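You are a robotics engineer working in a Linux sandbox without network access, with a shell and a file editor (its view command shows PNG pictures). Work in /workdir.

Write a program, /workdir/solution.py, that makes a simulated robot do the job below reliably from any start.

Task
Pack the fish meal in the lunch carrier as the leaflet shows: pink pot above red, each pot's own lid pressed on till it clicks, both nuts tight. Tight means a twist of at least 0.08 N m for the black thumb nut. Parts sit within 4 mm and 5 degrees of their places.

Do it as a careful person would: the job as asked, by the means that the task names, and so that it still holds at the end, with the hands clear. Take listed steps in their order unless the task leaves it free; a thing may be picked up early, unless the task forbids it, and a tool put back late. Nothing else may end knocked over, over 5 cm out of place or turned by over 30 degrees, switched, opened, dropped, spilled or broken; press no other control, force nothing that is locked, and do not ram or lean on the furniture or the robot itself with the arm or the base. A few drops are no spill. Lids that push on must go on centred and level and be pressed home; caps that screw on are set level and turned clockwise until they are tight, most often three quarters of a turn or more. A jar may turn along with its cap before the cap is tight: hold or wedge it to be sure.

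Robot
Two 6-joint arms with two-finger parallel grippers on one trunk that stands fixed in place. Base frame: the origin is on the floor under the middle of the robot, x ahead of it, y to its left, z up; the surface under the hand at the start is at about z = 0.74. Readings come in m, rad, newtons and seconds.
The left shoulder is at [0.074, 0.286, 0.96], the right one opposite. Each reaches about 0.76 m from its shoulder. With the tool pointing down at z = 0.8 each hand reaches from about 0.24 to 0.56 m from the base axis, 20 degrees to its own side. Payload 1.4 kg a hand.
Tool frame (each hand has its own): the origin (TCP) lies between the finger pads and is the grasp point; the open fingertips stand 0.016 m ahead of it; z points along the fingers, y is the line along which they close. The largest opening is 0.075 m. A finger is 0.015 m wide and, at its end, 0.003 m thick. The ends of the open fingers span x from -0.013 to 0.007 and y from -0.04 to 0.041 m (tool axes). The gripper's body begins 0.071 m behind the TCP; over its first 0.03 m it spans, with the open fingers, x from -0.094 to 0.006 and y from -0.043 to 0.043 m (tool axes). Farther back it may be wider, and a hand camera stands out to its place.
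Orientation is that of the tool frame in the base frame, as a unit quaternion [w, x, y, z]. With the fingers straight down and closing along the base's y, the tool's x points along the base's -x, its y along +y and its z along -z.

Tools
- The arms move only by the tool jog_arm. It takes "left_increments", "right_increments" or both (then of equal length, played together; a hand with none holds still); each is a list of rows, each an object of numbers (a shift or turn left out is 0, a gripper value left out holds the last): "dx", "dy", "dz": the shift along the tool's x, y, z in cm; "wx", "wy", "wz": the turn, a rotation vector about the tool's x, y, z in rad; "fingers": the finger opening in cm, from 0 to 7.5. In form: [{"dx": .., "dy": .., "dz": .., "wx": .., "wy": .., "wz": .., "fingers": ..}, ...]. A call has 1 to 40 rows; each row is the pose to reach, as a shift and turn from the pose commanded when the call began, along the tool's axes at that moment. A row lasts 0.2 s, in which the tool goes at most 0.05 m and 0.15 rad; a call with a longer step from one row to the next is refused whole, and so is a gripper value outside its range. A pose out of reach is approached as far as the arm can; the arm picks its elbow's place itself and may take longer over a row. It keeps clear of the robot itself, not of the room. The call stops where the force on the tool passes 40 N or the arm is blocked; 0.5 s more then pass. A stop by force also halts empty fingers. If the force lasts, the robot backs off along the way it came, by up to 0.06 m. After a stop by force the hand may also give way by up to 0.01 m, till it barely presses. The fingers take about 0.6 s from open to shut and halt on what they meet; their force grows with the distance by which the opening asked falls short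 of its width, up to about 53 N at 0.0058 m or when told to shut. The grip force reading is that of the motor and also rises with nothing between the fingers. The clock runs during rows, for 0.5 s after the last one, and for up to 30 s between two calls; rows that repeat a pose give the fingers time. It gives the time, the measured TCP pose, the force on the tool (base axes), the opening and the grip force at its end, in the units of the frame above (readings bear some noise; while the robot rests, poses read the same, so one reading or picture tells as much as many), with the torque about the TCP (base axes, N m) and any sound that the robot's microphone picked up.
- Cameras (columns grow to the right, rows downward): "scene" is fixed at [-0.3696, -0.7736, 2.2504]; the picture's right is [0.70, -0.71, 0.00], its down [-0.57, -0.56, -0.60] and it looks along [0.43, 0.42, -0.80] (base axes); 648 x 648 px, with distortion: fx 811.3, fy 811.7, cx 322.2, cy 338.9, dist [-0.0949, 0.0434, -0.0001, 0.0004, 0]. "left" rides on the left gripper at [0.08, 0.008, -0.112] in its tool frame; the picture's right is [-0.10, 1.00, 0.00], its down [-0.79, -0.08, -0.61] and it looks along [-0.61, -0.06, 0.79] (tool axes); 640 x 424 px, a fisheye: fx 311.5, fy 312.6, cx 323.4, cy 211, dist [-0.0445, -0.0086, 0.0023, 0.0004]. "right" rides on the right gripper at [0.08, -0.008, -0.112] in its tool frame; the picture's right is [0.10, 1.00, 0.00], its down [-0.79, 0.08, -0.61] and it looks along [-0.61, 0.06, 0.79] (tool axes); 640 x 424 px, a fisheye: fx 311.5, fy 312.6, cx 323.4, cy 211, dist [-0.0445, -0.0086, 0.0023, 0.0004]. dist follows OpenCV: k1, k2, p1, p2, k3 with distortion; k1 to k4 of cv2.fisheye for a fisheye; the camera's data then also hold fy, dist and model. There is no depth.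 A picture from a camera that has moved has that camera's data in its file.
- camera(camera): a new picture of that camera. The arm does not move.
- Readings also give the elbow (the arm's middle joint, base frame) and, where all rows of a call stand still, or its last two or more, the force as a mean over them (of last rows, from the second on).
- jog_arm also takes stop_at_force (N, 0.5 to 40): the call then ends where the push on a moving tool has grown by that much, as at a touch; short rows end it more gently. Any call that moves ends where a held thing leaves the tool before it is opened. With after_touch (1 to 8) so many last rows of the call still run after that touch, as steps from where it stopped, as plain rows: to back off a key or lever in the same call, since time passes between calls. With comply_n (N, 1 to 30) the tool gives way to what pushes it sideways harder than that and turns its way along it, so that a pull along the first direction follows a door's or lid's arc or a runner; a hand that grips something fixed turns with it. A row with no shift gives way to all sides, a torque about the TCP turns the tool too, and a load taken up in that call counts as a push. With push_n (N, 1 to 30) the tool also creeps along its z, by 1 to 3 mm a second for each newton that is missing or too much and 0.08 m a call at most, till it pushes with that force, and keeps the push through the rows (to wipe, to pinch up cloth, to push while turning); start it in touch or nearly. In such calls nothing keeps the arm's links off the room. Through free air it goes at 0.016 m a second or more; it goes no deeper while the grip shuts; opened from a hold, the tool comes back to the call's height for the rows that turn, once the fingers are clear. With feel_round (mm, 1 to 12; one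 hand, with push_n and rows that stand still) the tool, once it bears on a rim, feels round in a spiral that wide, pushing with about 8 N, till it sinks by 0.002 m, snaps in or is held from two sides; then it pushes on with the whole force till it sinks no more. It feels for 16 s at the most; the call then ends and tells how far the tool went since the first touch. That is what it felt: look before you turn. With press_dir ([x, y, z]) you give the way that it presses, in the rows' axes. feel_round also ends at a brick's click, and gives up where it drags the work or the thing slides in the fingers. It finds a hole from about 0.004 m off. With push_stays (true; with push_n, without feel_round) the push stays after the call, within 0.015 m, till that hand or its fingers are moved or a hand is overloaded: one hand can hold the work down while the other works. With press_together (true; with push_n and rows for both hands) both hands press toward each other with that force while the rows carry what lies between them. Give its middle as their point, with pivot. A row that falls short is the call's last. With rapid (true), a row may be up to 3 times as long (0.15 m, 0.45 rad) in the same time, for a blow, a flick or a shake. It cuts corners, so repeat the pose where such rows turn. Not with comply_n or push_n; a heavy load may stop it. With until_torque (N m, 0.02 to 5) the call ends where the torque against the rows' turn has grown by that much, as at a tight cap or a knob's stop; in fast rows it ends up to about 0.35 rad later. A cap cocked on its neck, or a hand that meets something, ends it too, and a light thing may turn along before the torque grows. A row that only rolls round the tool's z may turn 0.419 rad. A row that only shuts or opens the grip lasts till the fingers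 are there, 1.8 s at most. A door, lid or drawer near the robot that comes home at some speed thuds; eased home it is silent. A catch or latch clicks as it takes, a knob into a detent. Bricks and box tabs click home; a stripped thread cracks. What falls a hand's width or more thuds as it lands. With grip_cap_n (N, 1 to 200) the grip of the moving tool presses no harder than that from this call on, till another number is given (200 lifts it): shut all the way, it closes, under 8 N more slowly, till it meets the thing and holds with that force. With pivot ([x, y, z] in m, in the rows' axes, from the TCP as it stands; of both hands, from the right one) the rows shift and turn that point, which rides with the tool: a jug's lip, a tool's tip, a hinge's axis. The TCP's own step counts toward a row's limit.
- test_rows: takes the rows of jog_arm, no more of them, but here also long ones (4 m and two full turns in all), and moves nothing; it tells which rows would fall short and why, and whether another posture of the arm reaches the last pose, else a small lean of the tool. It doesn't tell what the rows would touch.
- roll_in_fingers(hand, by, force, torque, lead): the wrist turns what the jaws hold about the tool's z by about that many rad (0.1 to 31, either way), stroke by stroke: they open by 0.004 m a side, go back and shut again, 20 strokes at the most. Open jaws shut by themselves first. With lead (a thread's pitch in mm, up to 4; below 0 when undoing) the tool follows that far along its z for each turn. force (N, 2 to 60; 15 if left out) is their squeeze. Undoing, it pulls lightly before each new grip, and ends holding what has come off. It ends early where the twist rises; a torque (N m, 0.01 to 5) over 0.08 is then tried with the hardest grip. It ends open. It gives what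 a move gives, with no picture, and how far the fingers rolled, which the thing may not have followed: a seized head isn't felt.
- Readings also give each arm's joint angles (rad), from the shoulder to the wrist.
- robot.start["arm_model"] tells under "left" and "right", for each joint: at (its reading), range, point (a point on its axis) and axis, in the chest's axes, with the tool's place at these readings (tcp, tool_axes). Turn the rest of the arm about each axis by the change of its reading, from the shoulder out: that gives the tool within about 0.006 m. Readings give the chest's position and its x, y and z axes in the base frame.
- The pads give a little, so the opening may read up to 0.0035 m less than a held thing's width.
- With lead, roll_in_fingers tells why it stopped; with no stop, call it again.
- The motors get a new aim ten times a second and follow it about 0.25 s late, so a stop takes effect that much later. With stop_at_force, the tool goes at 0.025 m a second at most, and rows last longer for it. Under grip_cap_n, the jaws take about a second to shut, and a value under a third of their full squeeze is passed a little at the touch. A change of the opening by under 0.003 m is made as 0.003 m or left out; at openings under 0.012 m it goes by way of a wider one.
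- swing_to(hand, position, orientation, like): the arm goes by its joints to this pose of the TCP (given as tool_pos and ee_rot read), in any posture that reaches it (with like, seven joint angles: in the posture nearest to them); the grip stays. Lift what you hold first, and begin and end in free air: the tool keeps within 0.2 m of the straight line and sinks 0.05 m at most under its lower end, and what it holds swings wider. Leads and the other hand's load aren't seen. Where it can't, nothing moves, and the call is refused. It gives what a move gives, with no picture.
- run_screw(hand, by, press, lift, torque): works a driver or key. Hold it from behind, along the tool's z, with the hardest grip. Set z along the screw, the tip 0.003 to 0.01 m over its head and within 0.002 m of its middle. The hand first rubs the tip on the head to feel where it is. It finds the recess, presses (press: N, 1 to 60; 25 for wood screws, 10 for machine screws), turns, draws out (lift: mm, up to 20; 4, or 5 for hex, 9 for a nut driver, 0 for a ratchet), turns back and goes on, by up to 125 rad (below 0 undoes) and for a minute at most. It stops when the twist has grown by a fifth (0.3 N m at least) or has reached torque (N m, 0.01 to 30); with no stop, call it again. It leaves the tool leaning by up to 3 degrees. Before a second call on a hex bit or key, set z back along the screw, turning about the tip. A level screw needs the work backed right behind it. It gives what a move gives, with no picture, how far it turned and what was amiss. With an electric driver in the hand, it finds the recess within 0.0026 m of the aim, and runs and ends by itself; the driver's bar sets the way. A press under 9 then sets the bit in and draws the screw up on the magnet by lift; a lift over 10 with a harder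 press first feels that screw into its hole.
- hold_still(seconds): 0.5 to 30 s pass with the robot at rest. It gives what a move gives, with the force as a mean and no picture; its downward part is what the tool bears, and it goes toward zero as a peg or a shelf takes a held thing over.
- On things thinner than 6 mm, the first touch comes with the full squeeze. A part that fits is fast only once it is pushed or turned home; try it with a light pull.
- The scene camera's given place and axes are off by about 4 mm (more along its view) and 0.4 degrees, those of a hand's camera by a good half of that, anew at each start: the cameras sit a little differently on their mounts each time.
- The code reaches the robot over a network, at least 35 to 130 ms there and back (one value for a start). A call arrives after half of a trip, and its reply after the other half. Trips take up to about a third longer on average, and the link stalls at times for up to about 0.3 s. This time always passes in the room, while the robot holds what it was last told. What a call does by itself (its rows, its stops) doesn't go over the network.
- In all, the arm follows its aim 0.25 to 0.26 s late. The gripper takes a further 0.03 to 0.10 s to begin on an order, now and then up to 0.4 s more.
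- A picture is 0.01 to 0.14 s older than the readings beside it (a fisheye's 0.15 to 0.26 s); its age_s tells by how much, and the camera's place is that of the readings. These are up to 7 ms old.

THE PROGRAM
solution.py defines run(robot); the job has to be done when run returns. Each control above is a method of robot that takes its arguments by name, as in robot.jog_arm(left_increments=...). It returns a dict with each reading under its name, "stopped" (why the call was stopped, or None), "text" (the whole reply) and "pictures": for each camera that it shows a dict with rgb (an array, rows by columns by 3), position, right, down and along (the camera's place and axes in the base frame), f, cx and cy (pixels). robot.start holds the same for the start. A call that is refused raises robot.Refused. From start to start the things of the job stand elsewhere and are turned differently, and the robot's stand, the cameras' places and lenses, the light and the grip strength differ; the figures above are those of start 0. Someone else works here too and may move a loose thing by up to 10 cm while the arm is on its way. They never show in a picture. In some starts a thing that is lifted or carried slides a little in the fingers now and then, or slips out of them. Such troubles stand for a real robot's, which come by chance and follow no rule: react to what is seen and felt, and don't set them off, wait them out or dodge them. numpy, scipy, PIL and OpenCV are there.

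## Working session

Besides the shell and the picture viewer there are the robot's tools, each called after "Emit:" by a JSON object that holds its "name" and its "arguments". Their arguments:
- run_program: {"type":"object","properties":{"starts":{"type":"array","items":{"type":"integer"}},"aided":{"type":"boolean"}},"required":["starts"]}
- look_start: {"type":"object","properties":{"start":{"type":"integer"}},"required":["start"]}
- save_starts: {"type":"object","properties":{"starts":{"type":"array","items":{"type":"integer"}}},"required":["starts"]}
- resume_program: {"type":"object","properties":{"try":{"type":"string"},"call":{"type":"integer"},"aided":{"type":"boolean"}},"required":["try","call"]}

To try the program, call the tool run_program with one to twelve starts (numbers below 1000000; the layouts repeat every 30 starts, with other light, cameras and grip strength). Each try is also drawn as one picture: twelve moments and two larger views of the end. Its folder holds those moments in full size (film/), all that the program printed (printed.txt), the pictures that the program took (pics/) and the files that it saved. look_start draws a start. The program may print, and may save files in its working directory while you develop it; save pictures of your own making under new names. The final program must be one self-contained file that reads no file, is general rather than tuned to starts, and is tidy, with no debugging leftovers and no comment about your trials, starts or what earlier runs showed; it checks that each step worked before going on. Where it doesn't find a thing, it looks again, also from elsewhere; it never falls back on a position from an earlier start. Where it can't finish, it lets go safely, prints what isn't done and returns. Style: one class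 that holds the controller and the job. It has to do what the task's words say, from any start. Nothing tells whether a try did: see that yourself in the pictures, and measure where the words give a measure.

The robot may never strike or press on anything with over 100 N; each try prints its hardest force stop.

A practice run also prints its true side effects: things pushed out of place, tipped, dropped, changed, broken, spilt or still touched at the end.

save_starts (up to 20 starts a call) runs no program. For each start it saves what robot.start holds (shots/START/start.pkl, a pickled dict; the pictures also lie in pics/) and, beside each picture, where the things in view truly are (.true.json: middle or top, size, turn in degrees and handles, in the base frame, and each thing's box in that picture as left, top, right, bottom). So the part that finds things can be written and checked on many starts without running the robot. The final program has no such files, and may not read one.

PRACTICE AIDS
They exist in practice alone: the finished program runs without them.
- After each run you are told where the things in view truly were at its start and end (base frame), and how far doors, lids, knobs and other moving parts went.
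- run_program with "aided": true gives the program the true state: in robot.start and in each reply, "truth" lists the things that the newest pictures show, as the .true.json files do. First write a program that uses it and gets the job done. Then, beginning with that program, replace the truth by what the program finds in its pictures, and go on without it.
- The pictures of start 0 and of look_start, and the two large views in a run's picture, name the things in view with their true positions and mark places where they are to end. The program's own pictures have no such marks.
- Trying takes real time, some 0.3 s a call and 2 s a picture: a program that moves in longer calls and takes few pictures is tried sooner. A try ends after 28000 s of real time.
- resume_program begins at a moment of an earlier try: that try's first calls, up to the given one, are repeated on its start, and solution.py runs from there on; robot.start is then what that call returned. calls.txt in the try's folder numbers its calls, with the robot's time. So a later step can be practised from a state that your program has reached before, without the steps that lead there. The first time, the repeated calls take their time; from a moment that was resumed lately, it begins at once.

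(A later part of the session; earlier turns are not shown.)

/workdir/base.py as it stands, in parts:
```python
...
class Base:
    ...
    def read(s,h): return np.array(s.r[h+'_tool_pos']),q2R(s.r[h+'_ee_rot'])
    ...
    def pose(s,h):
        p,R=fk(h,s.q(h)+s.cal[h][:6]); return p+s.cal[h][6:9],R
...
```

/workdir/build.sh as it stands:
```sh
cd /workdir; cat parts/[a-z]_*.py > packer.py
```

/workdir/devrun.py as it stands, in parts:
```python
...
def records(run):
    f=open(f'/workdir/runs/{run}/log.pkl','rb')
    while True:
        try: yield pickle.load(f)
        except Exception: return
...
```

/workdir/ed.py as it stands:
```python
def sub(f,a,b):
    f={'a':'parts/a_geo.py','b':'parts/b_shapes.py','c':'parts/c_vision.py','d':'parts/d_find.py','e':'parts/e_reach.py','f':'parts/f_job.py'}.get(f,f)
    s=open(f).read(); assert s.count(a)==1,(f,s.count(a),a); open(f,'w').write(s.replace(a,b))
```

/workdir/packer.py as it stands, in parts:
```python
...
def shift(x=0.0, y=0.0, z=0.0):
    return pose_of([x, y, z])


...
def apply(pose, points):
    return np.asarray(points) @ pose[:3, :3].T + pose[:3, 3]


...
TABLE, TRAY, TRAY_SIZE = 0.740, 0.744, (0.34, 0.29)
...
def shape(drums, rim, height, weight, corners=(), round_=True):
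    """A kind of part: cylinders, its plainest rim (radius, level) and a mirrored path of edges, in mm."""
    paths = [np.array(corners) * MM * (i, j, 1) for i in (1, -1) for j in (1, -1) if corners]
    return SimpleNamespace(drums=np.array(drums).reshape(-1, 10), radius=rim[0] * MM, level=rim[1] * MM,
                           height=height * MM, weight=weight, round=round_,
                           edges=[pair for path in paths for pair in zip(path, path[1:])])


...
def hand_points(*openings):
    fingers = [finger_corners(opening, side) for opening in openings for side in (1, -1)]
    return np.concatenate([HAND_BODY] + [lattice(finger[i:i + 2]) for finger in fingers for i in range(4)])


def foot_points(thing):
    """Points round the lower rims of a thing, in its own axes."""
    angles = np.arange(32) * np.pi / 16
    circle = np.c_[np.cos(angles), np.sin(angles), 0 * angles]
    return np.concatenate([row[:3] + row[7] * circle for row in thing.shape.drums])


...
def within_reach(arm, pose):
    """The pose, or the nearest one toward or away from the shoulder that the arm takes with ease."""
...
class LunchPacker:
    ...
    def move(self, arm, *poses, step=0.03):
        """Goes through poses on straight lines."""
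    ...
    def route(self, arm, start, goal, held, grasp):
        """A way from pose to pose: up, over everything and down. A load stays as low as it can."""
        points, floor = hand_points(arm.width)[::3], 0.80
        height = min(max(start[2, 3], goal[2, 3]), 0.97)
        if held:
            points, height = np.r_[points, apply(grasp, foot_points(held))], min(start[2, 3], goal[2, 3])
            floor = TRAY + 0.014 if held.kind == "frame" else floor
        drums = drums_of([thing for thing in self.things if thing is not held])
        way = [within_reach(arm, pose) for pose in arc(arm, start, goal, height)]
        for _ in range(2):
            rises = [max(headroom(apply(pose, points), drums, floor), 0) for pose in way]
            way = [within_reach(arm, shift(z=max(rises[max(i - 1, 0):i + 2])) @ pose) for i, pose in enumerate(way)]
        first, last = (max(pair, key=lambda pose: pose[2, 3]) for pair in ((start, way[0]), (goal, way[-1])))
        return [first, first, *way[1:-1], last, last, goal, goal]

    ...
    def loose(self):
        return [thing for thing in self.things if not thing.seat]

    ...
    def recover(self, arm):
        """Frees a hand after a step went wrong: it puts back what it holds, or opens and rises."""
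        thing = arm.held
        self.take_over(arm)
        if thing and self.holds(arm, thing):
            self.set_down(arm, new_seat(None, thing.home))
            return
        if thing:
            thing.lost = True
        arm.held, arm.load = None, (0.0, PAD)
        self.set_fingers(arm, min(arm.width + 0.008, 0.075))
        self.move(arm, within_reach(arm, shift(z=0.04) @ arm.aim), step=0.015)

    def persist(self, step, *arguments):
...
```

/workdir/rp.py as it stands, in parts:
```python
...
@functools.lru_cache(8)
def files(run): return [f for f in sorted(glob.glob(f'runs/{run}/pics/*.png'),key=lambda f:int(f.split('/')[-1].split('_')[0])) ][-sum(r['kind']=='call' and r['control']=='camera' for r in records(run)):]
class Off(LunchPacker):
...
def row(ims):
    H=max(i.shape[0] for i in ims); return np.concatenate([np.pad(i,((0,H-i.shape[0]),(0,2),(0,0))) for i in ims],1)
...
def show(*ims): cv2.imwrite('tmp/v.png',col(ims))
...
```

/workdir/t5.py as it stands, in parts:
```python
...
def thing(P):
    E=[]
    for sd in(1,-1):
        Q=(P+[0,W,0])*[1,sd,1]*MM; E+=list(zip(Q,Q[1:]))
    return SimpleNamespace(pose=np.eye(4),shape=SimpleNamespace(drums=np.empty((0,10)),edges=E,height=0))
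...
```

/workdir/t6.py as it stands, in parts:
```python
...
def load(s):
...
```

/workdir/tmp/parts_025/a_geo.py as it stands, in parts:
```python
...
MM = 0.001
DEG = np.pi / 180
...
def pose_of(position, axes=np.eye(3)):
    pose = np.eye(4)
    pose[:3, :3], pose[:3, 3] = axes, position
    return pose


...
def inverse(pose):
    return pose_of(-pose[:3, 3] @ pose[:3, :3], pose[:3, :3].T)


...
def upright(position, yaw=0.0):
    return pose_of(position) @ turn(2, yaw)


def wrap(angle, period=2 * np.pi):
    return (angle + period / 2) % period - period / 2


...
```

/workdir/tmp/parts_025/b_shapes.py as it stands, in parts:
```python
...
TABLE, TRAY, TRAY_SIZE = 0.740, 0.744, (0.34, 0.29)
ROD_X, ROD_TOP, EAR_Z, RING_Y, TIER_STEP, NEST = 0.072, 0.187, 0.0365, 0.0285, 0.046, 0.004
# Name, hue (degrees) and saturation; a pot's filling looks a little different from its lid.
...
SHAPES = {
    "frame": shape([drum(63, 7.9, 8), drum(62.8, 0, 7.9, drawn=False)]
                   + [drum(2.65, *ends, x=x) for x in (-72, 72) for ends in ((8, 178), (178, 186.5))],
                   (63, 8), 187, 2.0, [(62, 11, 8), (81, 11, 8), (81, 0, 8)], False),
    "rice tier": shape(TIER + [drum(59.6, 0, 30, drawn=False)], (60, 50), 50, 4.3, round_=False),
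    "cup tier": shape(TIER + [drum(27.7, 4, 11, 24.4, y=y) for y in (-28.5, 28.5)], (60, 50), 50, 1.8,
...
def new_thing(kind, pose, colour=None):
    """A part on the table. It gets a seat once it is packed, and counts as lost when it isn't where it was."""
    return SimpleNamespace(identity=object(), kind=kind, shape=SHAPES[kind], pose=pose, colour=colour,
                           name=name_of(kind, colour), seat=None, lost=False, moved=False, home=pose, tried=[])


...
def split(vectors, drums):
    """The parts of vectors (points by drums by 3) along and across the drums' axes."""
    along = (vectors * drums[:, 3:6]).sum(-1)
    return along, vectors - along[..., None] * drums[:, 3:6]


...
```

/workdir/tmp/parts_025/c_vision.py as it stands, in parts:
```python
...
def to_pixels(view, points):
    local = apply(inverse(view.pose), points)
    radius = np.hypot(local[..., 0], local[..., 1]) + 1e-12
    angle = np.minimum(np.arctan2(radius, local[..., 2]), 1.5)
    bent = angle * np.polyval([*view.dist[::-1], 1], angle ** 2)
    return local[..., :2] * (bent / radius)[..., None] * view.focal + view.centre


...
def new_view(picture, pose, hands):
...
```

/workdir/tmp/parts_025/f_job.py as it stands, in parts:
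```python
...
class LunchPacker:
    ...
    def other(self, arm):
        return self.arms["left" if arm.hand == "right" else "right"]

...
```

```bash
cd /workdir; ls runs/025_start39/pics | grep png | sort -n | awk -F_ '$1>1290 && $1<1400' | tr '\n' ' '; echo; ls runs/025_start48/pics | grep png | sort -n | awk -F_ '$1>990 && $1<1060' | tr '\n' ' '; echo;  ls runs/025_start32/pics | grep png | sort -n | awk -F_ '$1>1270 && $1<1340' | tr '\n' ' '; sed -n 1015,1030p runs/025_start48/calls.txt | tr '\n' ';'
```

```text
1296_right.png 1299_right.png 1301_right.png 1317_right.png 1321_right.png 1324_right.png 1330_right.png 1333_right.png 1336_right.png 1337_left.png 1344_right.png 1345_left.png 1351_right.png 1352_left.png 1356_right.png 1357_left.png 1368_right.png 1369_left.png 1372_right.png 1373_left.png 1379_right.png 1380_left.png 1391_right.png 1392_left.png 
994_right.png 995_left.png 999_right.png 1000_left.png 1004_right.png 1005_left.png 1015_right.png 1016_left.png 1023_right.png 1024_left.png 1027_right.png 1028_left.png 1045_right.png 1048_right.png 1053_right.png 1056_right.png 1059_right.png 
1273_left.png 1274_right.png 1281_left.png 1282_right.png 1288_left.png 1289_right.png 1296_left.png 1297_right.png 1305_left.png 1306_right.png 1309_left.png 1310_right.png 1320_left.png 1321_right.png 1328_left.png 1329_right.png 1336_right.png 1339_right.png 1015 930.0 s jog_arm;1016 930.1 s camera;1017 930.2 s camera;1018 931.9 s jog_arm;1019 932.8 s jog_arm;1020 933.5 s jog_arm;1021 934.3 s jog_arm;1022 935.1 s jog_arm;1023 935.9 s jog_arm;1024 936.7 s swing_to;1025 941.3 s jog_arm;1026 942.6 s jog_arm;1027 942.7 s camera;1028 943.5 s jog_arm;1029 944.3 s jog_arm;1030 945.0 s jog_arm;
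```

```bash
cd /workdir; sed -n 1270,1362p runs/025_start39/calls.txt | awk '{printf "%s:%s ", $1, substr($4,1,3)}'; echo; ls runs/025_start39/pics | grep png | sort -n | awk -F_ '$1>1200 && $1<1300' | tr '\n' ' '; cat runs/025_start39/pics/1344_right.json | head -c 600
```

```text
1270:jog 1271:jog 1272:jog 1273:jog 1274:cam 1275:jog 1276:jog 1277:cam 1278:jog 1279:jog 1280:cam 1281:cam 1282:jog 1283:jog 1284:jog 1285:jog 1286:jog 1287:jog 1288:cam 1289:cam 1290:jog 1291:jog 1292:jog 1293:jog 1294:jog 1295:cam 1296:cam 1297:jog 1298:jog 1299:jog 1300:cam 1301:cam 1302:jog 1303:jog 1304:jog 1305:jog 1306:jog 1307:jog 1308:jog 1309:jog 1310:jog 1311:jog 1312:cam 1313:cam 1314:jog 1315:jog 1316:cam 1317:cam 1318:jog 1319:jog 1320:jog 1321:jog 1322:jog 1323:cam 1324:cam 1325:jog 1326:jog 1327:jog 1328:jog 1329:jog 1330:jog 1331:jog 1332:jog 1333:jog 1334:cam 1335:cam 1336:jog 1337:jog 1338:jog 1339:jog 1340:jog 1341:jog 1342:jog 1343:cam 1344:cam 1345:swi 1346:jog 1347:jog 1348:tes 1349:jog 1350:jog 1351:cam 1352:cam 1353:jog 1354:cam 1355:cam 1356:jog 1357:jog 1358:jog 1359:jog 1360:jog 1361:jog 1362:cam 
1208_right.png 1209_left.png 1214_right.png 1215_left.png 1220_right.png 1221_left.png 1228_right.png 1229_left.png 1234_right.png 1235_left.png 1242_right.png 1243_left.png 1249_right.png 1250_left.png 1254_right.png 1255_left.png 1270_right.png 1271_left.png 1278_right.png 1279_left.png 1285_right.png 1289_right.png 1296_right.png 1299_right.png {"position": [0.3388, -0.02, 1.0136], "right": [-0.9026, -0.4305, -0.0015], "down": [-0.1387, 0.2874, 0.9477], "along": [-0.4076, 0.8555, -0.3191], "f": 311.5, "cx": 323.4, "cy": 211.0, "fy": 312.6, "dist": [-0.0445, -0.0086, 0.0023, 0.0004], "model": "fisheye", "age_s": 0.184}
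```

```bash
cd /workdir; cat > t59.py <<'E'
"""crops round a base point from an unlogged run: run first last x y z half(mm)"""
import sys,glob,json
from rp import *
run,a,b=sys.argv[1],int(sys.argv[2]),int(sys.argv[3]); p=np.array(sys.argv[4:7],float); half=float(sys.argv[7])*MM
F=sorted(glob.glob(f'runs/{run}/pics/*.png'),key=lambda f:int(f.split('/')[-1].split('_')[0]))[3:]
ims={'left':[],'right':[]}
for i in range(a,b+1):
    f=F[i-1]; d=json.load(open(f[:-3]+'json')); d['rgb']=cv2.imread(f)[...,::-1].copy()
    v=new_view(d,pose_of(d['position'],np.array([d['right'],d['down'],d['along']]).T),[])
    u=to_pixels(v,p[None])[0]; h=half*v.focal[0]/np.linalg.norm(p-v.pose[:3,3])
    im=cv2.resize(cv2.getRectSubPix((255*(d['rgb'][...,::-1]/255)**.7).astype(np.uint8),(int(2*h),int(2*h)),tuple(map(float,u))),(300,300),interpolation=cv2.INTER_CUBIC)
    cv2.putText(im,str(i),(3,14),0,.5,(0,255,255)); ims[f.split('_')[-1][:-4]].append(im)
show(*[row(x[i:i+5]) for x in ims.values() for i in range(0,len(x),5)])
E
python3 t59.py 025_start39 301 320 0.385 0.01 0.93 45
```

```text
(no output)
```

View /workdir/tmp/v.png

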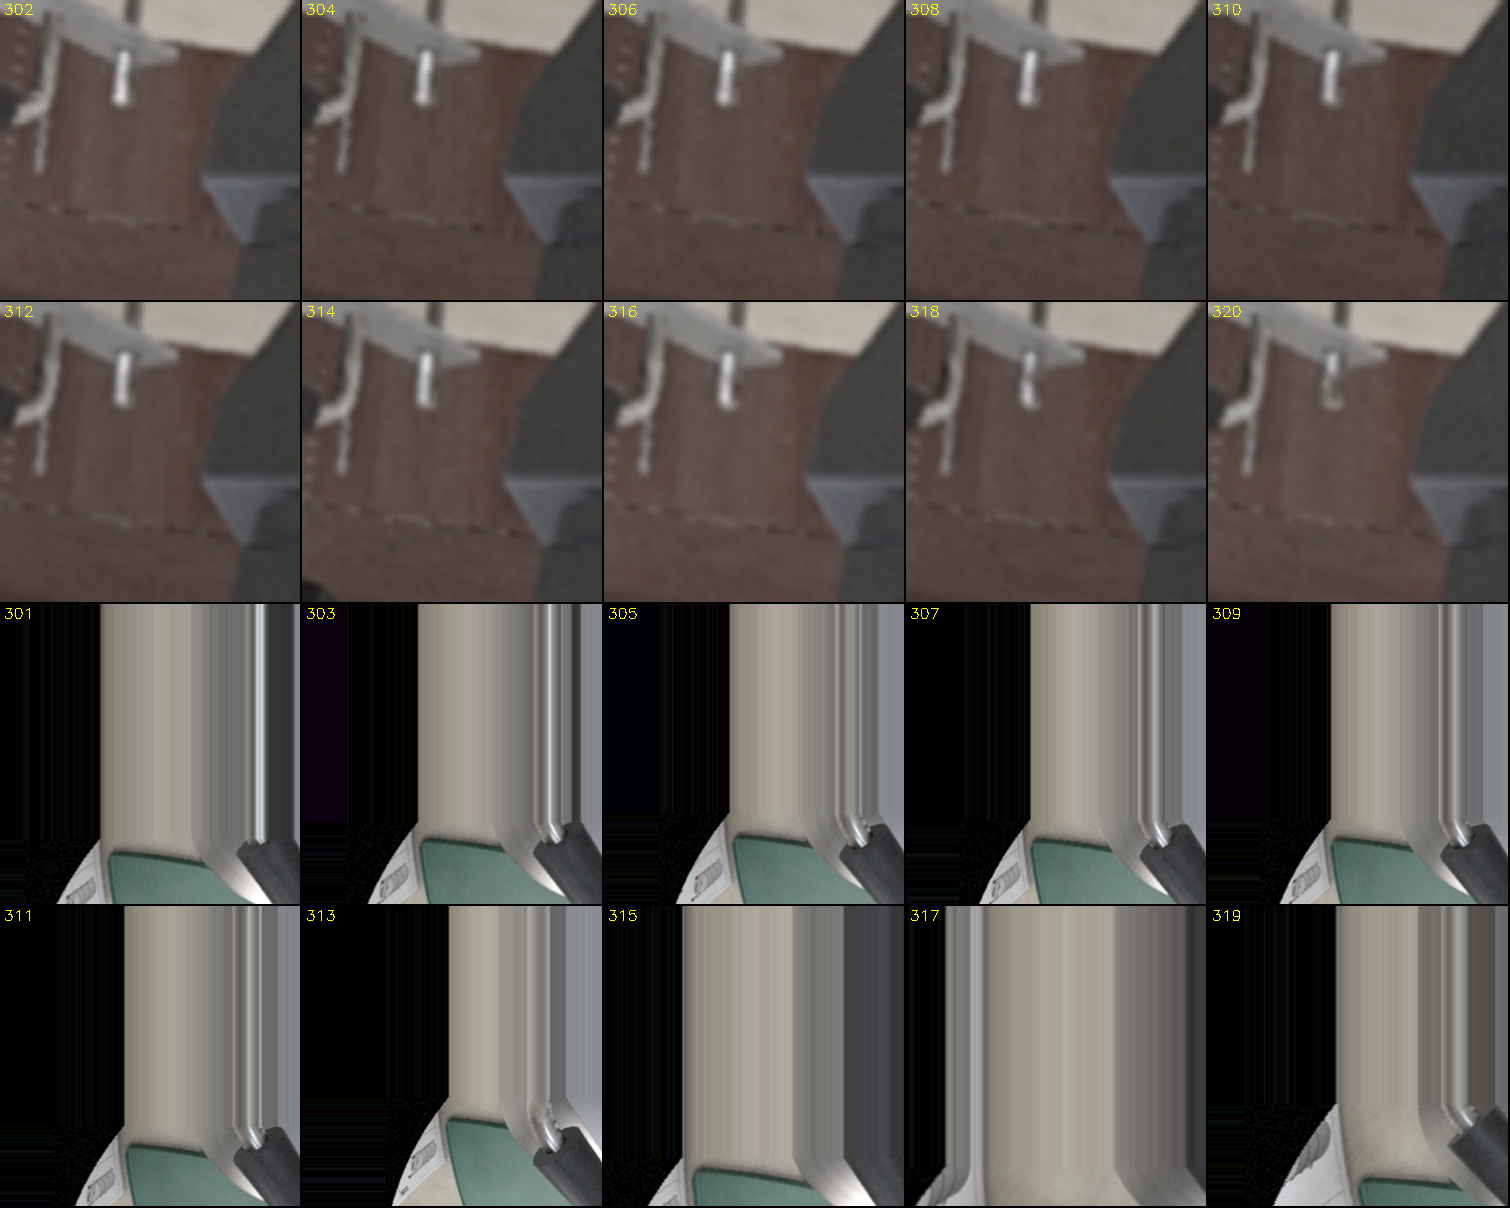

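```bash
cd /workdir; sed -i 's/(300,300)/(240,240)/' t59.py; python3 t59.py 025_start39 307 326 0.288 0.117 0.93 40
```

```text
(no output)
```

View /workdir/tmp/v.png

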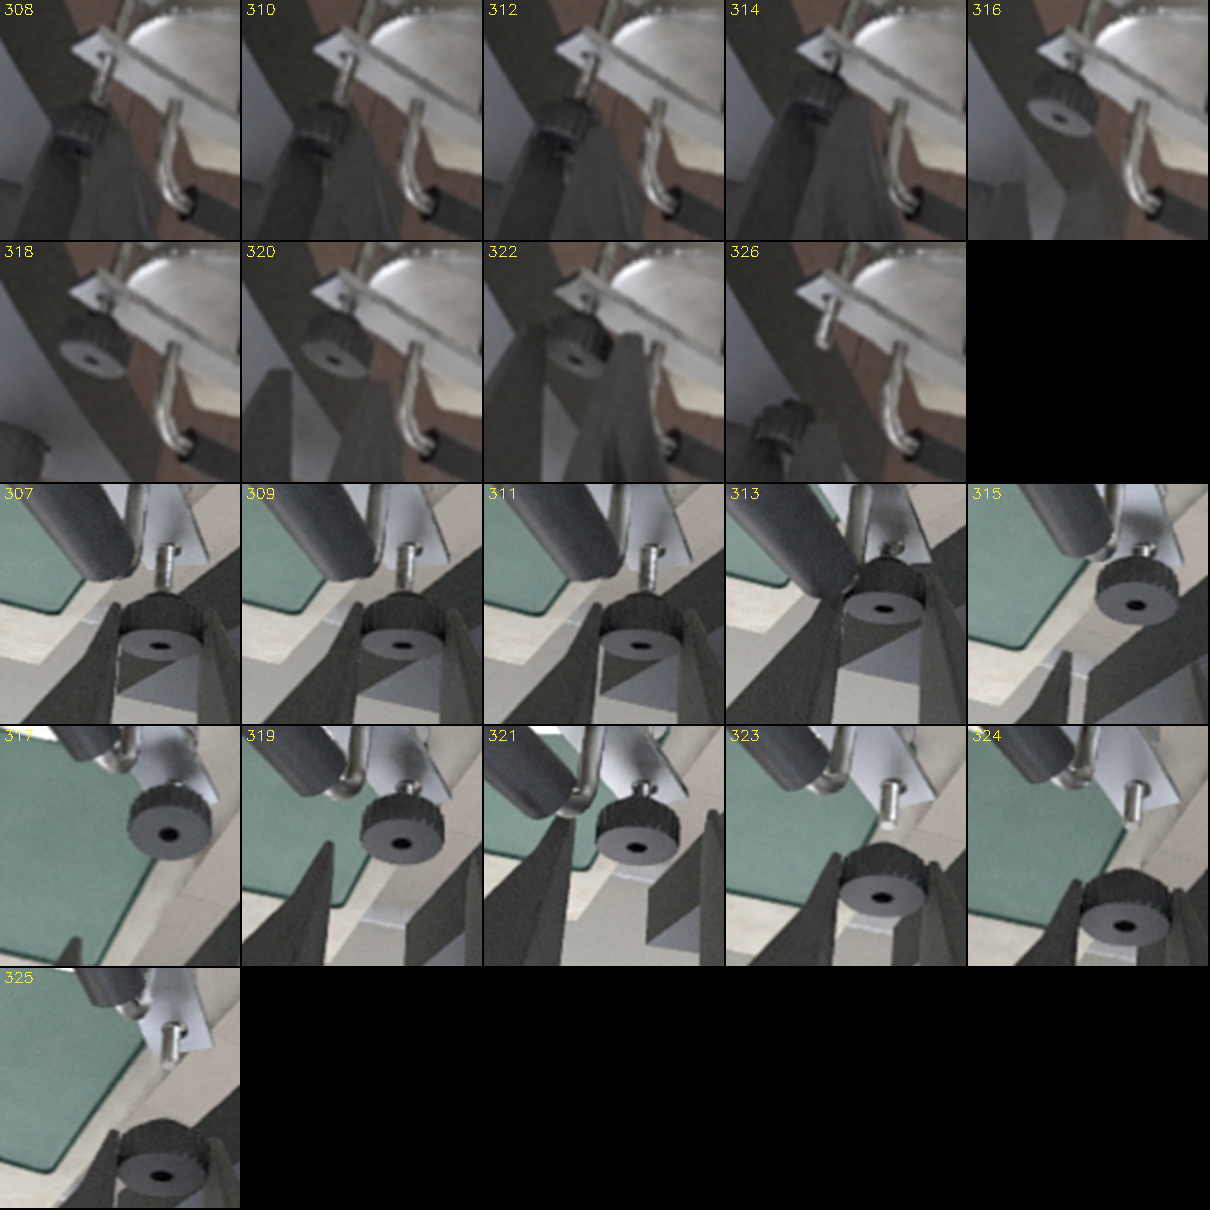

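```bash
cd /workdir; python3 - <<'E'
from ed import sub
sub('f','''        self.move(arm, within_reach(arm, shift(z=0.04) @ arm.aim), step=0.015)
''','''        if arm.aim[2, 3] < 0.96:
            self.move(arm, within_reach(arm, shift(z=0.04) @ arm.aim), step=0.015)
''')
sub('f','''        """A way from pose to pose: up, over everything and down. A load stays as low as it can."""
        points, floor = hand_points(arm.width)[::3], 0.80
        height = min(max(start[2, 3], goal[2, 3]), 0.97)
        if held:
            points, height = np.r_[points, apply(grasp, foot_points(held))], min(start[2, 3], goal[2, 3])
            floor = TRAY + 0.014 if held.kind == "frame" else floor
''','''        """A way from pose to pose: up, over everything and down. A load stays low, yet higher than the loose
        parts are tall, wherever they may have got to."""
        points, floor = hand_points(arm.width)[::3], 0.80
        height = min(max(start[2, 3], goal[2, 3]), 0.97)
        if held:
            points, height = np.r_[points, apply(grasp, foot_points(held))], min(start[2, 3], goal[2, 3])
            tallest = 0 if held.kind == "frame" else max(thing.shape.height for thing in self.loose())
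            floor = min(floor, TRAY + tallest + 0.014)
''')
E
sh build.sh; python3 -m pyflakes packer.py 2>&1 | head; cat > t60.py <<'E'
import ast,re,collections
src=open('packer.py').read(); tree=ast.parse(src)
names=[]
for n in ast.walk(tree):
    if isinstance(n,(ast.FunctionDef,ast.ClassDef)): names.append(n.name)
for n in tree.body:
    if isinstance(n,ast.Assign): names+=[x.id for t in n.targets for x in ast.walk(t) if isinstance(x,ast.Name)]
    if isinstance(n,(ast.Import,ast.ImportFrom)): names+=[a.asname or a.name for a in n.names]
used=collections.Counter([n.id for n in ast.walk(tree) if isinstance(n,ast.Name) and isinstance(n.ctx,ast.Load)]+[n.attr for n in ast.walk(tree) if isinstance(n,ast.Attribute) and isinstance(n.ctx,ast.Load)])
print('unused',[n for n in names if not used[n]])
kw={k.arg for n in ast.walk(tree) if isinstance(n,ast.Call) and getattr(n.func,'id','')=='SimpleNamespace' for k in n.keywords}|{n.attr for n in ast.walk(tree) if isinstance(n,ast.Attribute) and isinstance(n.ctx,ast.Store)}
attrs={n.attr for n in ast.walk(tree) if isinstance(n,ast.Attribute) and isinstance(n.ctx,ast.Load)}
print('unread fields',kw-attrs)
for f in ast.walk(tree):
    if isinstance(f,ast.FunctionDef):
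        st={n.id for n in ast.walk(f) if isinstance(n,ast.Name) and isinstance(n.ctx,ast.Store)}|{a.arg for a in f.args.args}
        ld={n.id for n in ast.walk(f) if isinstance(n,ast.Name) and isinstance(n.ctx,ast.Load)}
        if st-ld-{'_','self'}: print(f.name,st-ld)
print('long',[i+1 for i,l in enumerate(src.split('\n')) if len(l)>120], 'longest funcs',sorted([(f.end_lineno-f.lineno,f.name) for f in ast.walk(tree) if isinstance(f,ast.FunctionDef)])[-6:])
E
python3 t60.py
```

```text
python3.13: No module named pyflakes
unused ['__init__', 'EAR_Z']
unread fields {'identity'}
long [] longest funcs [(28, 'pick'), (28, 'press_lid'), (29, 'plan'), (33, 'search'), (37, 'curves_of'), (45, 'tighten_nut')]
```

```bash
cd /workdir; python3 - <<'E'
from ed import sub
sub('f','''            tallest = 0 if held.kind == "frame" else max(thing.shape.height for thing in self.loose())
''','''            heights = [thing.shape.height for thing in self.loose() if thing is not held]
            tallest = 0 if held.kind == "frame" else max(heights + [SHAPES["nut"].height])
''')
sub('b','ROD_X, ROD_TOP, EAR_Z, RING_Y, TIER_STEP, NEST = 0.072, 0.187, 0.0365, 0.0285, 0.046, 0.004','ROD_X, ROD_TOP, RING_Y, TIER_STEP, NEST = 0.072, 0.187, 0.0285, 0.046, 0.004')
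sub('b','''    """A part on the table. It gets a seat once it is packed, and counts as lost when it isn't where it was."""''','''    """A part on the table, equal to no other. It gets a seat once it is packed, and counts as lost when it isn't
    where it was."""''')
E
sh build.sh; python3 t60.py; for i in 0 5 13; do python3 mock.py $i 2>&1 | tail -2 | cut -c1-200; done; cat > t61.py <<'E'
"""pink above red, lids on own pots, from the truth of aided runs"""
import sys,glob
from dv import *
from devrun import records
for run in sorted(glob.glob('runs/%s_*'%sys.argv[1])):
    last={}
    for r in records(run[5:]):
        if r['kind']=='shot':
            T={t['name']:t for t in r['shot'][5]}
            if 'carrier frame' in T:
                f=T['carrier frame']; F=upright(f['centre'],wrap(f['yaw']*DEG,np.pi))
                for n,t in T.items():
                    if 'dip' in n: last[n]=(apply(inverse(F),t['centre'])*1e3,t['centre'][2],t['tilt'])
    print(run[9:],' | '.join('%s %s %.0f,%.0f z%.0f t%d'%(n[0],n[-3:],v[0][0],v[0][1],v[1]*1e3,v[2]) for n,v in sorted(last.items())))
E
python3 t61.py 024
```

```text
unused ['__init__']
unread fields {'identity'}
long [] longest funcs [(28, 'pick'), (28, 'press_lid'), (29, 'plan'), (33, 'search'), (37, 'curves_of'), (45, 'tighten_nut')]
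The lunch carrier is packed.
  calls 1394 sim 1840 looks 204 cpu 21
The lunch carrier is packed.
  calls 1443 sim 1883 looks 216 cpu 26
The lunch carrier is packed.
  calls 1392 sim 1834 looks 204 cpu 20
start30 g lid 0,31 z874 t0 | g pot 0,31 z860 t0 | p lid -0,-27 z874 t0 | p pot -0,-27 z860 t0 | r lid 1,-28 z828 t0 | r pot 1,-28 z814 t0 | y lid 0,31 z828 t0 | y pot 0,31 z814 t0
start33 g lid -0,30 z874 t0 | g pot -0,30 z860 t0 | p lid 0,-28 z874 t0 | p pot 0,-28 z860 t0 | r lid 1,-29 z828 t0 | r pot 1,-29 z814 t0 | y lid 1,30 z828 t0 | y pot 1,30 z814 t0
start34 g lid 0,30 z874 t0 | g pot 0,30 z860 t0 | p lid 0,-28 z874 t0 | p pot 0,-28 z860 t0 | r lid -0,-27 z828 t0 | r pot -0,-27 z814 t0 | y lid -1,31 z828 t0 | y pot -1,31 z814 t0
start36 g lid 2,29 z874 t0 | g pot 2,29 z860 t0 | p lid 1,-28 z874 t0 | p pot 1,-28 z860 t0 | r lid 2,-28 z828 t0 | r pot 2,-28 z814 t0 | y lid 1,30 z828 t0 | y pot 1,30 z814 t0
start37 g lid 1,30 z874 t0 | g pot 1,30 z860 t0 | p lid 1,-28 z874 t0 | p pot 1,-28 z860 t0 | r lid 1,-28 z828 t0 | r pot 1,-28 z814 t0 | y lid 2,29 z828 t0 | y pot 2,29 z814 t0
start38 g lid -2,30 z874 t0 | g pot -2,30 z860 t0 | p lid -2,-28 z874 t0 | p pot -2,-28 z860 t0 | r lid -1,-28 z828 t0 | r pot -1,-28 z814 t0 | y lid -1,30 z828 t0 | y pot -1,30 z814 t0
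start41 g lid 1,31 z874 t0 | g pot 1,31 z860 t0 | p lid -0,-28 z874 t0 | p pot -0,-28 z860 t0 | r lid 1,-28 z828 t0 | r pot 1,-28 z814 t0 | y lid 1,31 z828 t0 | y pot 1,31 z814 t0
start43 g lid -0,29 z874 t0 | g pot -0,29 z860 t0 | p lid -1,-27 z874 t0 | p pot -1,-27 z860 t0 | r lid -0,-28 z828 t0 | r pot -0,-28 z814 t0 | y lid -0,29 z828 t0 | y pot -0,29 z814 t0
start46 g lid -1,30 z874 t0 | g pot -1,30 z860 t0 | p lid -1,-27 z874 t0 | p pot -1,-28 z860 t0 | r lid -0,-28 z828 t0 | r pot -0,-28 z814 t0 | y lid 0,30 z828 t0 | y pot 0,30 z814 t0
start47 g lid 1,29 z874 t0 | g pot 1,29 z860 t0 | p lid 1,-28 z874 t0 | p pot 1,-28 z860 t0 | r lid 0,-28 z829 t0 | r pot 0,-28 z814 t0 | y lid -0,30 z828 t0 | y pot -0,30 z814 t0
```

```bash
cd /workdir; cp packer.py solution.py; rm -rf tmp/parts_026; cp -r parts tmp/parts_026; python3 -c "import ast;ast.parse(open('solution.py').read())"
```

```text
(no output)
```

Emit:
{"name": "run_program", "arguments": {"starts": [20,21,22,23,24,25,26,27,28,29], "aided": false}}

```text
start 20: the program ran to its end; ended at 2043 s after 1637 calls; force stops 0; side effects: none; picture: runs/026_start20/film.png
truly, at the start (base frame, m): carrier frame middle [0.424, -0.062, 0.833], turned 95.0 degrees; rice tier middle [0.454, 0.371, 0.769], turned -41.0 degrees; cup tier middle [0.463, 0.229, 0.769], turned -41.0 degrees; cup tier middle [0.294, 0.36, 0.769], turned -41.0 degrees; red dip pot middle [0.515, -0.302, 0.76], turned 177.0 degrees; yellow dip pot middle [0.496, -0.234, 0.76], turned -92.0 degrees; pink dip pot middle [0.444, -0.432, 0.76], turned -92.0 degrees; green dip pot middle [0.449, -0.299, 0.76], turned -92.0 degrees; round carrier cover middle [0.304, 0.218, 0.754], turned -86.0 degrees; carrier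 handle middle [0.264, -0.286, 0.765], turned -92.0 degrees; red dip lid middle [0.354, -0.296, 0.749], turned -92.0 degrees; yellow dip lid middle [0.315, -0.44, 0.749], turned -27.0 degrees; pink dip lid middle [0.401, -0.231, 0.749], turned -92.0 degrees; green dip lid middle [0.396, -0.364, 0.749], turned -92.0 degrees; black thumb nut middle [0.321, -0.361, 0.751], turned -176.0 degrees; black thumb nut middle [0.239, -0.425, 0.751], turned -92.0 degrees
truly, at the end (base frame, m): carrier frame middle [0.338, -0.003, 0.833], turned 129.0 degrees; rice tier middle [0.338, -0.002, 0.773], turned -50.0 degrees; cup tier middle [0.338, -0.002, 0.865], turned -50.0 degrees; cup tier middle [0.338, -0.002, 0.819], turned -50.0 degrees; round carrier cover middle [0.338, -0.001, 0.896], turned -106.0 degrees; carrier handle middle [0.338, -0.003, 0.928], turned -50.0 degrees; black thumb nut middle [0.383, -0.058, 0.919], turned -170.0 degrees; black thumb nut middle [0.292, 0.053, 0.919], turned 113.0 degrees; left lunch tray middle [0.379, 0.294, 0.745], turned -86.0 degrees; right lunch tray middle [0.377, -0.33, 0.745], turned -92.0 degrees
The lunch carrier is packed.

start 21: the program ran to its end; ended at 1926 s after 1604 calls; force stops 0; side effects: none; picture: runs/026_start21/film.png
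truly, at the start (base frame, m): carrier frame middle [0.463, 0.026, 0.833], turned 149.0 degrees; rice tier middle [0.514, 0.411, 0.769], turned -45.0 degrees; cup tier middle [0.513, 0.269, 0.769], turned -45.0 degrees; cup tier middle [0.354, 0.411, 0.769], turned -45.0 degrees; red dip pot middle [0.557, -0.303, 0.76], turned -90.0 degrees; yellow dip pot middle [0.544, -0.153, 0.76], turned -155.0 degrees; pink dip pot middle [0.485, -0.374, 0.76], turned -13.0 degrees; green dip pot middle [0.512, -0.237, 0.76], turned -90.0 degrees; round carrier cover middle [0.353, 0.269, 0.754], turned -90.0 degrees; carrier handle middle [0.327, -0.23, 0.765], turned -90.0 degrees; red dip lid middle [0.417, -0.237, 0.749], turned -90.0 degrees; yellow dip lid middle [0.417, -0.37, 0.749], turned -90.0 degrees; pink dip lid middle [0.462, -0.17, 0.749], turned -90.0 degrees; green dip lid middle [0.34, -0.385, 0.749], turned 71.0 degrees; black thumb nut middle [0.571, -0.236, 0.751], turned 138.0 degrees; black thumb nut middle [0.245, -0.263, 0.747], turned -68.0 degrees
truly, at the end (base frame, m): carrier frame middle [0.336, 0.017, 0.833], turned 125.0 degrees; rice tier middle [0.337, 0.017, 0.773], turned -54.0 degrees; cup tier middle [0.336, 0.018, 0.865], turned -54.0 degrees; cup tier middle [0.336, 0.018, 0.819], turned -54.0 degrees; round carrier cover middle [0.336, 0.017, 0.896], turned -135.0 degrees; carrier handle middle [0.337, 0.017, 0.928], turned -55.0 degrees; black thumb nut middle [0.378, -0.042, 0.919], turned -138.0 degrees; black thumb nut middle [0.294, 0.075, 0.919], turned -148.0 degrees; left lunch tray middle [0.433, 0.34, 0.745], turned -90.0 degrees; right lunch tray middle [0.442, -0.27, 0.745], turned -90.0 degrees
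The lunch carrier is packed.

start 22: the program ran to its end; ended at 2191 s after 1962 calls; force stops 0; side effects: none; picture: runs/026_start22/film.png
truly, at the start (base frame, m): carrier frame middle [0.413, -0.063, 0.833], turned 114.0 degrees; rice tier middle [0.466, 0.302, 0.769], turned -43.0 degrees; cup tier middle [0.47, 0.16, 0.769], turned -43.0 degrees; cup tier middle [0.306, 0.298, 0.769], turned -43.0 degrees; red dip pot middle [0.49, -0.371, 0.76], turned -92.0 degrees; yellow dip pot middle [0.665, -0.293, 0.756], turned 69.0 degrees; pink dip pot middle [0.442, -0.436, 0.76], turned -92.0 degrees; green dip pot middle [0.448, -0.303, 0.76], turned -92.0 degrees; round carrier cover middle [0.31, 0.156, 0.754], turned -88.0 degrees; carrier handle middle [0.263, -0.289, 0.765], turned -92.0 degrees; red dip lid middle [0.353, -0.299, 0.749], turned -92.0 degrees; yellow dip lid middle [0.347, -0.432, 0.749], turned -92.0 degrees; pink dip lid middle [0.401, -0.234, 0.749], turned -92.0 degrees; green dip lid middle [0.395, -0.367, 0.749], turned -92.0 degrees; black thumb nut middle [0.282, -0.458, 0.751], turned 7.0 degrees; black thumb nut middle [0.225, -0.398, 0.751], turned -98.0 degrees
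truly, at the end (base frame, m): carrier frame middle [0.344, -0.02, 0.833], turned 123.0 degrees; rice tier middle [0.345, -0.02, 0.773], turned -57.0 degrees; cup tier middle [0.344, -0.019, 0.865], turned -57.0 degrees; cup tier middle [0.345, -0.019, 0.819], turned -57.0 degrees; round carrier cover middle [0.343, -0.019, 0.896], turned -105.0 degrees; carrier handle middle [0.343, -0.019, 0.928], turned 124.0 degrees; black thumb nut middle [0.304, 0.041, 0.919], turned -158.0 degrees; black thumb nut middle [0.383, -0.08, 0.919], turned 158.0 degrees; right lunch tray middle [0.377, -0.333, 0.745], turned -92.0 degrees; left lunch tray middle [0.388, 0.229, 0.745], turned -88.0 degrees
Trying again: the yellow pot is not where it was
Trying again: the black nut does not go in
The lunch carrier is packed.

start 23: the program ran to its end; ended at 1918 s after 1728 calls; force stops 0; side effects: none; picture: runs/026_start23/film.png
truly, at the start (base frame, m): carrier frame middle [0.482, -0.001, 0.833], turned -104.0 degrees; rice tier middle [0.512, 0.413, 0.769], turned -45.0 degrees; cup tier middle [0.512, 0.271, 0.769], turned -45.0 degrees; cup tier middle [0.352, 0.412, 0.769], turned -45.0 degrees; red dip pot middle [0.545, -0.311, 0.76], turned -92.0 degrees; yellow dip pot middle [0.667, -0.283, 0.756], turned -17.0 degrees; pink dip pot middle [0.497, -0.376, 0.76], turned -92.0 degrees; green dip pot middle [0.503, -0.243, 0.76], turned -92.0 degrees; round carrier cover middle [0.352, 0.27, 0.754], turned -90.0 degrees; carrier handle middle [0.318, -0.229, 0.765], turned -92.0 degrees; red dip lid middle [0.408, -0.239, 0.749], turned -92.0 degrees; yellow dip lid middle [0.403, -0.372, 0.749], turned -92.0 degrees; pink dip lid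 middle [0.456, -0.174, 0.749], turned -92.0 degrees; green dip lid middle [0.45, -0.307, 0.749], turned -92.0 degrees; black thumb nut middle [0.345, -0.37, 0.751], turned -92.0 degrees; black thumb nut middle [0.284, -0.351, 0.751], turned 137.0 degrees
truly, at the end (base frame, m): carrier frame middle [0.349, 0.002, 0.833], turned -56.0 degrees; rice tier middle [0.349, 0.001, 0.773], turned -56.0 degrees; cup tier middle [0.35, 0.002, 0.865], turned -56.0 degrees; cup tier middle [0.349, 0.002, 0.819], turned -56.0 degrees; round carrier cover middle [0.349, 0.003, 0.896], turned -147.0 degrees; carrier handle middle [0.349, 0.002, 0.928], turned 124.0 degrees; black thumb nut middle [0.308, 0.062, 0.919], turned -4.0 degrees; black thumb nut middle [0.389, -0.057, 0.918], turned -22.0 degrees; right lunch tray middle [0.431, -0.273, 0.745], turned -92.0 degrees; left lunch tray middle [0.432, 0.342, 0.745], turned -90.0 degrees
Trying again: the black nut is not where it was
Trying again: the fingers missed the nut
Trying again: the fingers missed the nut
Trying again: the fingers missed the nut
Trying again: the fingers missed the nut
Trying again: the fingers missed the nut
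Trying again: the fingers missed the nut
Trying again: the fingers missed the nut
Stopped: a step keeps going wrong
Not done: black nut

start 24: the program ran to its end; ended at 2121 s after 1891 calls; force stops 0; side effects: none; picture: runs/026_start24/film.png
truly, at the start (base frame, m): carrier frame middle [0.558, 0.077, 0.833], turned 166.0 degrees; rice tier middle [0.56, 0.432, 0.769], turned -45.0 degrees; cup tier middle [0.56, 0.29, 0.769], turned -45.0 degrees; cup tier middle [0.4, 0.433, 0.769], turned -45.0 degrees; red dip pot middle [0.594, -0.311, 0.76], turned -88.0 degrees; yellow dip pot middle [0.59, -0.178, 0.76], turned -88.0 degrees; pink dip pot middle [0.622, -0.39, 0.76], turned 50.0 degrees; green dip pot middle [0.547, -0.246, 0.76], turned -88.0 degrees; round carrier cover middle [0.4, 0.291, 0.754], turned -90.0 degrees; carrier handle middle [0.362, -0.246, 0.765], turned -88.0 degrees; red dip lid middle [0.452, -0.249, 0.749], turned -88.0 degrees; yellow dip lid middle [0.457, -0.382, 0.749], turned -88.0 degrees; pink dip lid middle [0.495, -0.181, 0.749], turned -88.0 degrees; green dip lid middle [0.499, -0.314, 0.749], turned -88.0 degrees; black thumb nut middle [0.551, -0.402, 0.751], turned -57.0 degrees; black thumb nut middle [0.323, -0.335, 0.752], turned -180.0 degrees
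truly, at the end (base frame, m): carrier frame middle [0.354, -0.001, 0.833], turned 132.0 degrees; rice tier middle [0.354, 0.0, 0.773], turned -48.0 degrees; cup tier middle [0.354, 0.001, 0.865], turned -48.0 degrees; cup tier middle [0.354, 0.001, 0.819], turned -48.0 degrees; round carrier cover middle [0.354, 0.001, 0.896], turned -138.0 degrees; carrier handle middle [0.353, 0.001, 0.928], turned -48.0 degrees; black thumb nut middle [0.401, -0.054, 0.919], turned 125.0 degrees; black thumb nut middle [0.306, 0.053, 0.919], turned -46.0 degrees; left lunch tray middle [0.48, 0.361, 0.745], turned -90.0 degrees; right lunch tray middle [0.478, -0.282, 0.745], turned -88.0 degrees
The lunch carrier is packed.

start 25: the program ran to its end; ended at 1902 s after 1672 calls; force stops 0; side effects: none; picture: runs/026_start25/film.png
truly, at the start (base frame, m): carrier frame middle [0.415, 0.035, 0.833], turned 112.0 degrees; rice tier middle [0.449, 0.414, 0.769], turned -46.0 degrees; cup tier middle [0.447, 0.272, 0.769], turned -46.0 degrees; cup tier middle [0.289, 0.417, 0.769], turned -46.0 degrees; red dip pot middle [0.507, -0.303, 0.76], turned -90.0 degrees; yellow dip pot middle [0.529, -0.179, 0.76], turned 8.0 degrees; pink dip pot middle [0.462, -0.369, 0.76], turned -90.0 degrees; green dip pot middle [0.462, -0.236, 0.76], turned -90.0 degrees; round carrier cover middle [0.287, 0.275, 0.754], turned -91.0 degrees; carrier handle middle [0.277, -0.23, 0.765], turned -90.0 degrees; red dip lid middle [0.367, -0.236, 0.749], turned -90.0 degrees; yellow dip lid middle [0.367, -0.369, 0.749], turned -90.0 degrees; pink dip lid middle [0.412, -0.17, 0.749], turned -90.0 degrees; green dip lid middle [0.412, -0.303, 0.749], turned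 -90.0 degrees; black thumb nut middle [0.277, -0.368, 0.751], turned 19.0 degrees; black thumb nut middle [0.209, -0.358, 0.747], turned 77.0 degrees
truly, at the end (base frame, m): carrier frame middle [0.351, 0.005, 0.833], turned 117.0 degrees; rice tier middle [0.352, 0.005, 0.773], turned -63.0 degrees; cup tier middle [0.352, 0.005, 0.865], turned -63.0 degrees; cup tier middle [0.352, 0.005, 0.819], turned -63.0 degrees; round carrier cover middle [0.352, 0.006, 0.896], turned -103.0 degrees; carrier handle middle [0.35, 0.005, 0.928], turned -62.0 degrees; black thumb nut middle [0.318, 0.069, 0.919], turned 141.0 degrees; black thumb nut middle [0.384, -0.06, 0.919], turned 162.0 degrees; left lunch tray middle [0.368, 0.345, 0.745], turned -91.0 degrees; right lunch tray middle [0.392, -0.27, 0.745], turned -90.0 degrees
The lunch carrier is packed.

start 26: the program ran to its end; ended at 2076 s after 1745 calls; force stops 0; side effects: none; picture: runs/026_start26/film.png
truly, at the start (base frame, m): carrier frame middle [0.488, -0.101, 0.833], turned -61.0 degrees; rice tier middle [0.516, 0.329, 0.769], turned -45.0 degrees; cup tier middle [0.515, 0.187, 0.769], turned -45.0 degrees; cup tier middle [0.356, 0.329, 0.769], turned -45.0 degrees; red dip pot middle [0.551, -0.405, 0.76], turned -87.0 degrees; yellow dip pot middle [0.544, -0.272, 0.76], turned -87.0 degrees; pink dip pot middle [0.509, -0.473, 0.76], turned -87.0 degrees; green dip pot middle [0.58, -0.48, 0.76], turned 133.0 degrees; round carrier cover middle [0.355, 0.187, 0.754], turned -90.0 degrees; carrier handle middle [0.317, -0.343, 0.765], turned -87.0 degrees; red dip lid middle [0.408, -0.345, 0.749], turned -87.0 degrees; yellow dip lid middle [0.414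, -0.478, 0.749], turned -87.0 degrees; pink dip lid middle [0.449, -0.276, 0.749], turned -87.0 degrees; green dip lid middle [0.456, -0.409, 0.749], turned -87.0 degrees; black thumb nut middle [0.349, -0.462, 0.751], turned 163.0 degrees; black thumb nut middle [0.278, -0.438, 0.752], turned -116.0 degrees
truly, at the end (base frame, m): carrier frame middle [0.341, 0.003, 0.833], turned -47.0 degrees; rice tier middle [0.342, 0.003, 0.773], turned -47.0 degrees; cup tier middle [0.342, 0.003, 0.865], turned -47.0 degrees; cup tier middle [0.342, 0.004, 0.819], turned -47.0 degrees; round carrier cover middle [0.342, 0.003, 0.896], turned -119.0 degrees; carrier handle middle [0.342, 0.003, 0.928], turned -47.0 degrees; black thumb nut middle [0.39, -0.049, 0.919], turned -74.0 degrees; black thumb nut middle [0.292, 0.056, 0.919], turned 32.0 degrees; right lunch tray middle [0.434, -0.377, 0.745], turned -87.0 degrees; left lunch tray middle [0.436, 0.258, 0.745], turned -90.0 degrees
Trying again: the handle does not sit in its place
The lunch carrier is packed.

start 27: the program ran to its end; ended at 2178 s after 1746 calls; force stops 0; side effects: none; picture: runs/026_start27/film.png
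truly, at the start (base frame, m): carrier frame middle [0.527, 0.003, 0.833], turned -124.0 degrees; rice tier middle [0.564, 0.375, 0.769], turned -43.0 degrees; cup tier middle [0.569, 0.233, 0.769], turned -43.0 degrees; cup tier middle [0.404, 0.368, 0.769], turned -43.0 degrees; red dip pot middle [0.607, -0.303, 0.76], turned -90.0 degrees; yellow dip pot middle [0.621, -0.167, 0.76], turned -3.0 degrees; pink dip pot middle [0.617, -0.382, 0.76], turned -75.0 degrees; green dip pot middle [0.562, -0.236, 0.76], turned -90.0 degrees; round carrier cover middle [0.409, 0.226, 0.754], turned -88.0 degrees; carrier handle middle [0.386, -0.242, 0.765], turned 100.0 degrees; red dip lid middle [0.467, -0.236, 0.749], turned -90.0 degrees; yellow dip lid middle [0.467, -0.369, 0.749], turned -90.0 degrees; pink dip lid middle [0.512, -0.17, 0.749], turned -90.0 degrees; green dip lid middle [0.512, -0.303, 0.749], turned -90.0 degrees; black thumb nut middle [0.525, -0.394, 0.751], turned -22.0 degrees; black thumb nut middle [0.357, -0.37, 0.751], turned -90.0 degrees
truly, at the end (base frame, m): carrier frame middle [0.342, -0.005, 0.833], turned -58.0 degrees; rice tier middle [0.343, -0.006, 0.773], turned -58.0 degrees; cup tier middle [0.344, -0.005, 0.865], turned -58.0 degrees; cup tier middle [0.343, -0.005, 0.819], turned -58.0 degrees; round carrier cover middle [0.344, -0.003, 0.896], turned -136.0 degrees; carrier handle middle [0.343, -0.004, 0.928], turned 122.0 degrees; black thumb nut middle [0.381, -0.066, 0.919], turned 152.0 degrees; black thumb nut middle [0.304, 0.056, 0.919], turned -3.0 degrees; left lunch tray middle [0.486, 0.3, 0.745], turned -88.0 degrees; right lunch tray middle [0.492, -0.27, 0.745], turned -90.0 degrees
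The lunch carrier is packed.

start 28: the program ran to its end; ended at 1936 s after 1626 calls; force stops 0; side effects: none; picture: runs/026_start28/film.png
truly, at the start (base frame, m): carrier frame middle [0.485, -0.104, 0.833], turned 62.0 degrees; rice tier middle [0.506, 0.289, 0.769], turned -47.0 degrees; cup tier middle [0.5, 0.148, 0.769], turned -47.0 degrees; cup tier middle [0.346, 0.296, 0.769], turned -47.0 degrees; red dip pot middle [0.543, -0.386, 0.76], turned 14.0 degrees; yellow dip pot middle [0.693, -0.357, 0.756], turned -146.0 degrees; pink dip pot middle [0.512, -0.47, 0.76], turned -90.0 degrees; green dip pot middle [0.579, -0.483, 0.76], turned -86.0 degrees; round carrier cover middle [0.34, 0.154, 0.754], turned -92.0 degrees; carrier handle middle [0.327, -0.33, 0.765], turned -90.0 degrees; red dip lid middle [0.417, -0.337, 0.749], turned -90.0 degrees; yellow dip lid middle [0.406, -0.486, 0.749], turned 44.0 degrees; pink dip lid middle [0.462, -0.27, 0.749], turned -90.0 degrees; green dip lid middle [0.462, -0.403, 0.749], turned -90.0 degrees; black thumb nut middle [0.285, -0.361, 0.752], turned -161.0 degrees; black thumb nut middle [0.395, -0.405, 0.751], turned 76.0 degrees
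truly, at the end (base frame, m): carrier frame middle [0.357, -0.012, 0.833], turned 135.0 degrees; rice tier middle [0.358, -0.012, 0.773], turned -45.0 degrees; cup tier middle [0.358, -0.011, 0.865], turned -45.0 degrees; cup tier middle [0.358, -0.011, 0.819], turned -45.0 degrees; round carrier cover middle [0.357, -0.01, 0.896], turned -108.0 degrees; carrier handle middle [0.356, -0.013, 0.928], turned -45.0 degrees; black thumb nut middle [0.306, 0.039, 0.919], turned -13.0 degrees; black thumb nut middle [0.408, -0.063, 0.919], turned 64.0 degrees; right lunch tray middle [0.442, -0.37, 0.745], turned -90.0 degrees; left lunch tray middle [0.423, 0.222, 0.745], turned -92.0 degrees
The lunch carrier is packed.

start 29: the program ran to its end; ended at 2155 s after 1839 calls; force stops 0; side effects: none; picture: runs/026_start29/film.png
truly, at the start (base frame, m): carrier frame middle [0.471, 0.102, 0.833], turned 98.0 degrees; rice tier middle [0.521, 0.463, 0.769], turned -50.0 degrees; cup tier middle [0.509, 0.321, 0.769], turned -50.0 degrees; cup tier middle [0.362, 0.476, 0.769], turned -50.0 degrees; red dip pot middle [0.557, -0.203, 0.76], turned -90.0 degrees; yellow dip pot middle [0.574, -0.055, 0.76], turned 179.0 degrees; pink dip pot middle [0.492, -0.283, 0.76], turned -30.0 degrees; green dip pot middle [0.512, -0.136, 0.76], turned -90.0 degrees; round carrier cover middle [0.35, 0.335, 0.754], turned -95.0 degrees; carrier handle middle [0.327, -0.13, 0.765], turned -90.0 degrees; red dip lid middle [0.417, -0.136, 0.749], turned -90.0 degrees; yellow dip lid middle [0.417, -0.269, 0.749], turned -90.0 degrees; pink dip lid middle [0.462, -0.07, 0.749], turned -90.0 degrees; green dip lid middle [0.462, -0.203, 0.749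], turned -90.0 degrees; black thumb nut middle [0.262, -0.218, 0.75], turned 39.0 degrees; black thumb nut middle [0.337, -0.285, 0.751], turned -60.0 degrees
truly, at the end (base frame, m): carrier frame middle [0.338, 0.07, 0.833], turned 129.0 degrees; rice tier middle [0.339, 0.07, 0.773], turned -51.0 degrees; cup tier middle [0.339, 0.071, 0.865], turned -51.0 degrees; cup tier middle [0.339, 0.071, 0.819], turned -51.0 degrees; round carrier cover middle [0.338, 0.07, 0.896], turned -145.0 degrees; carrier handle middle [0.338, 0.071, 0.928], turned -51.0 degrees; black thumb nut middle [0.384, 0.014, 0.919], turned 124.0 degrees; black thumb nut middle [0.293, 0.125, 0.919], turned -45.0 degrees; left lunch tray middle [0.435, 0.399, 0.745], turned -95.0 degrees; right lunch tray middle [0.442, -0.17, 0.745], turned -90.0 degrees
The lunch carrier is packed.
```

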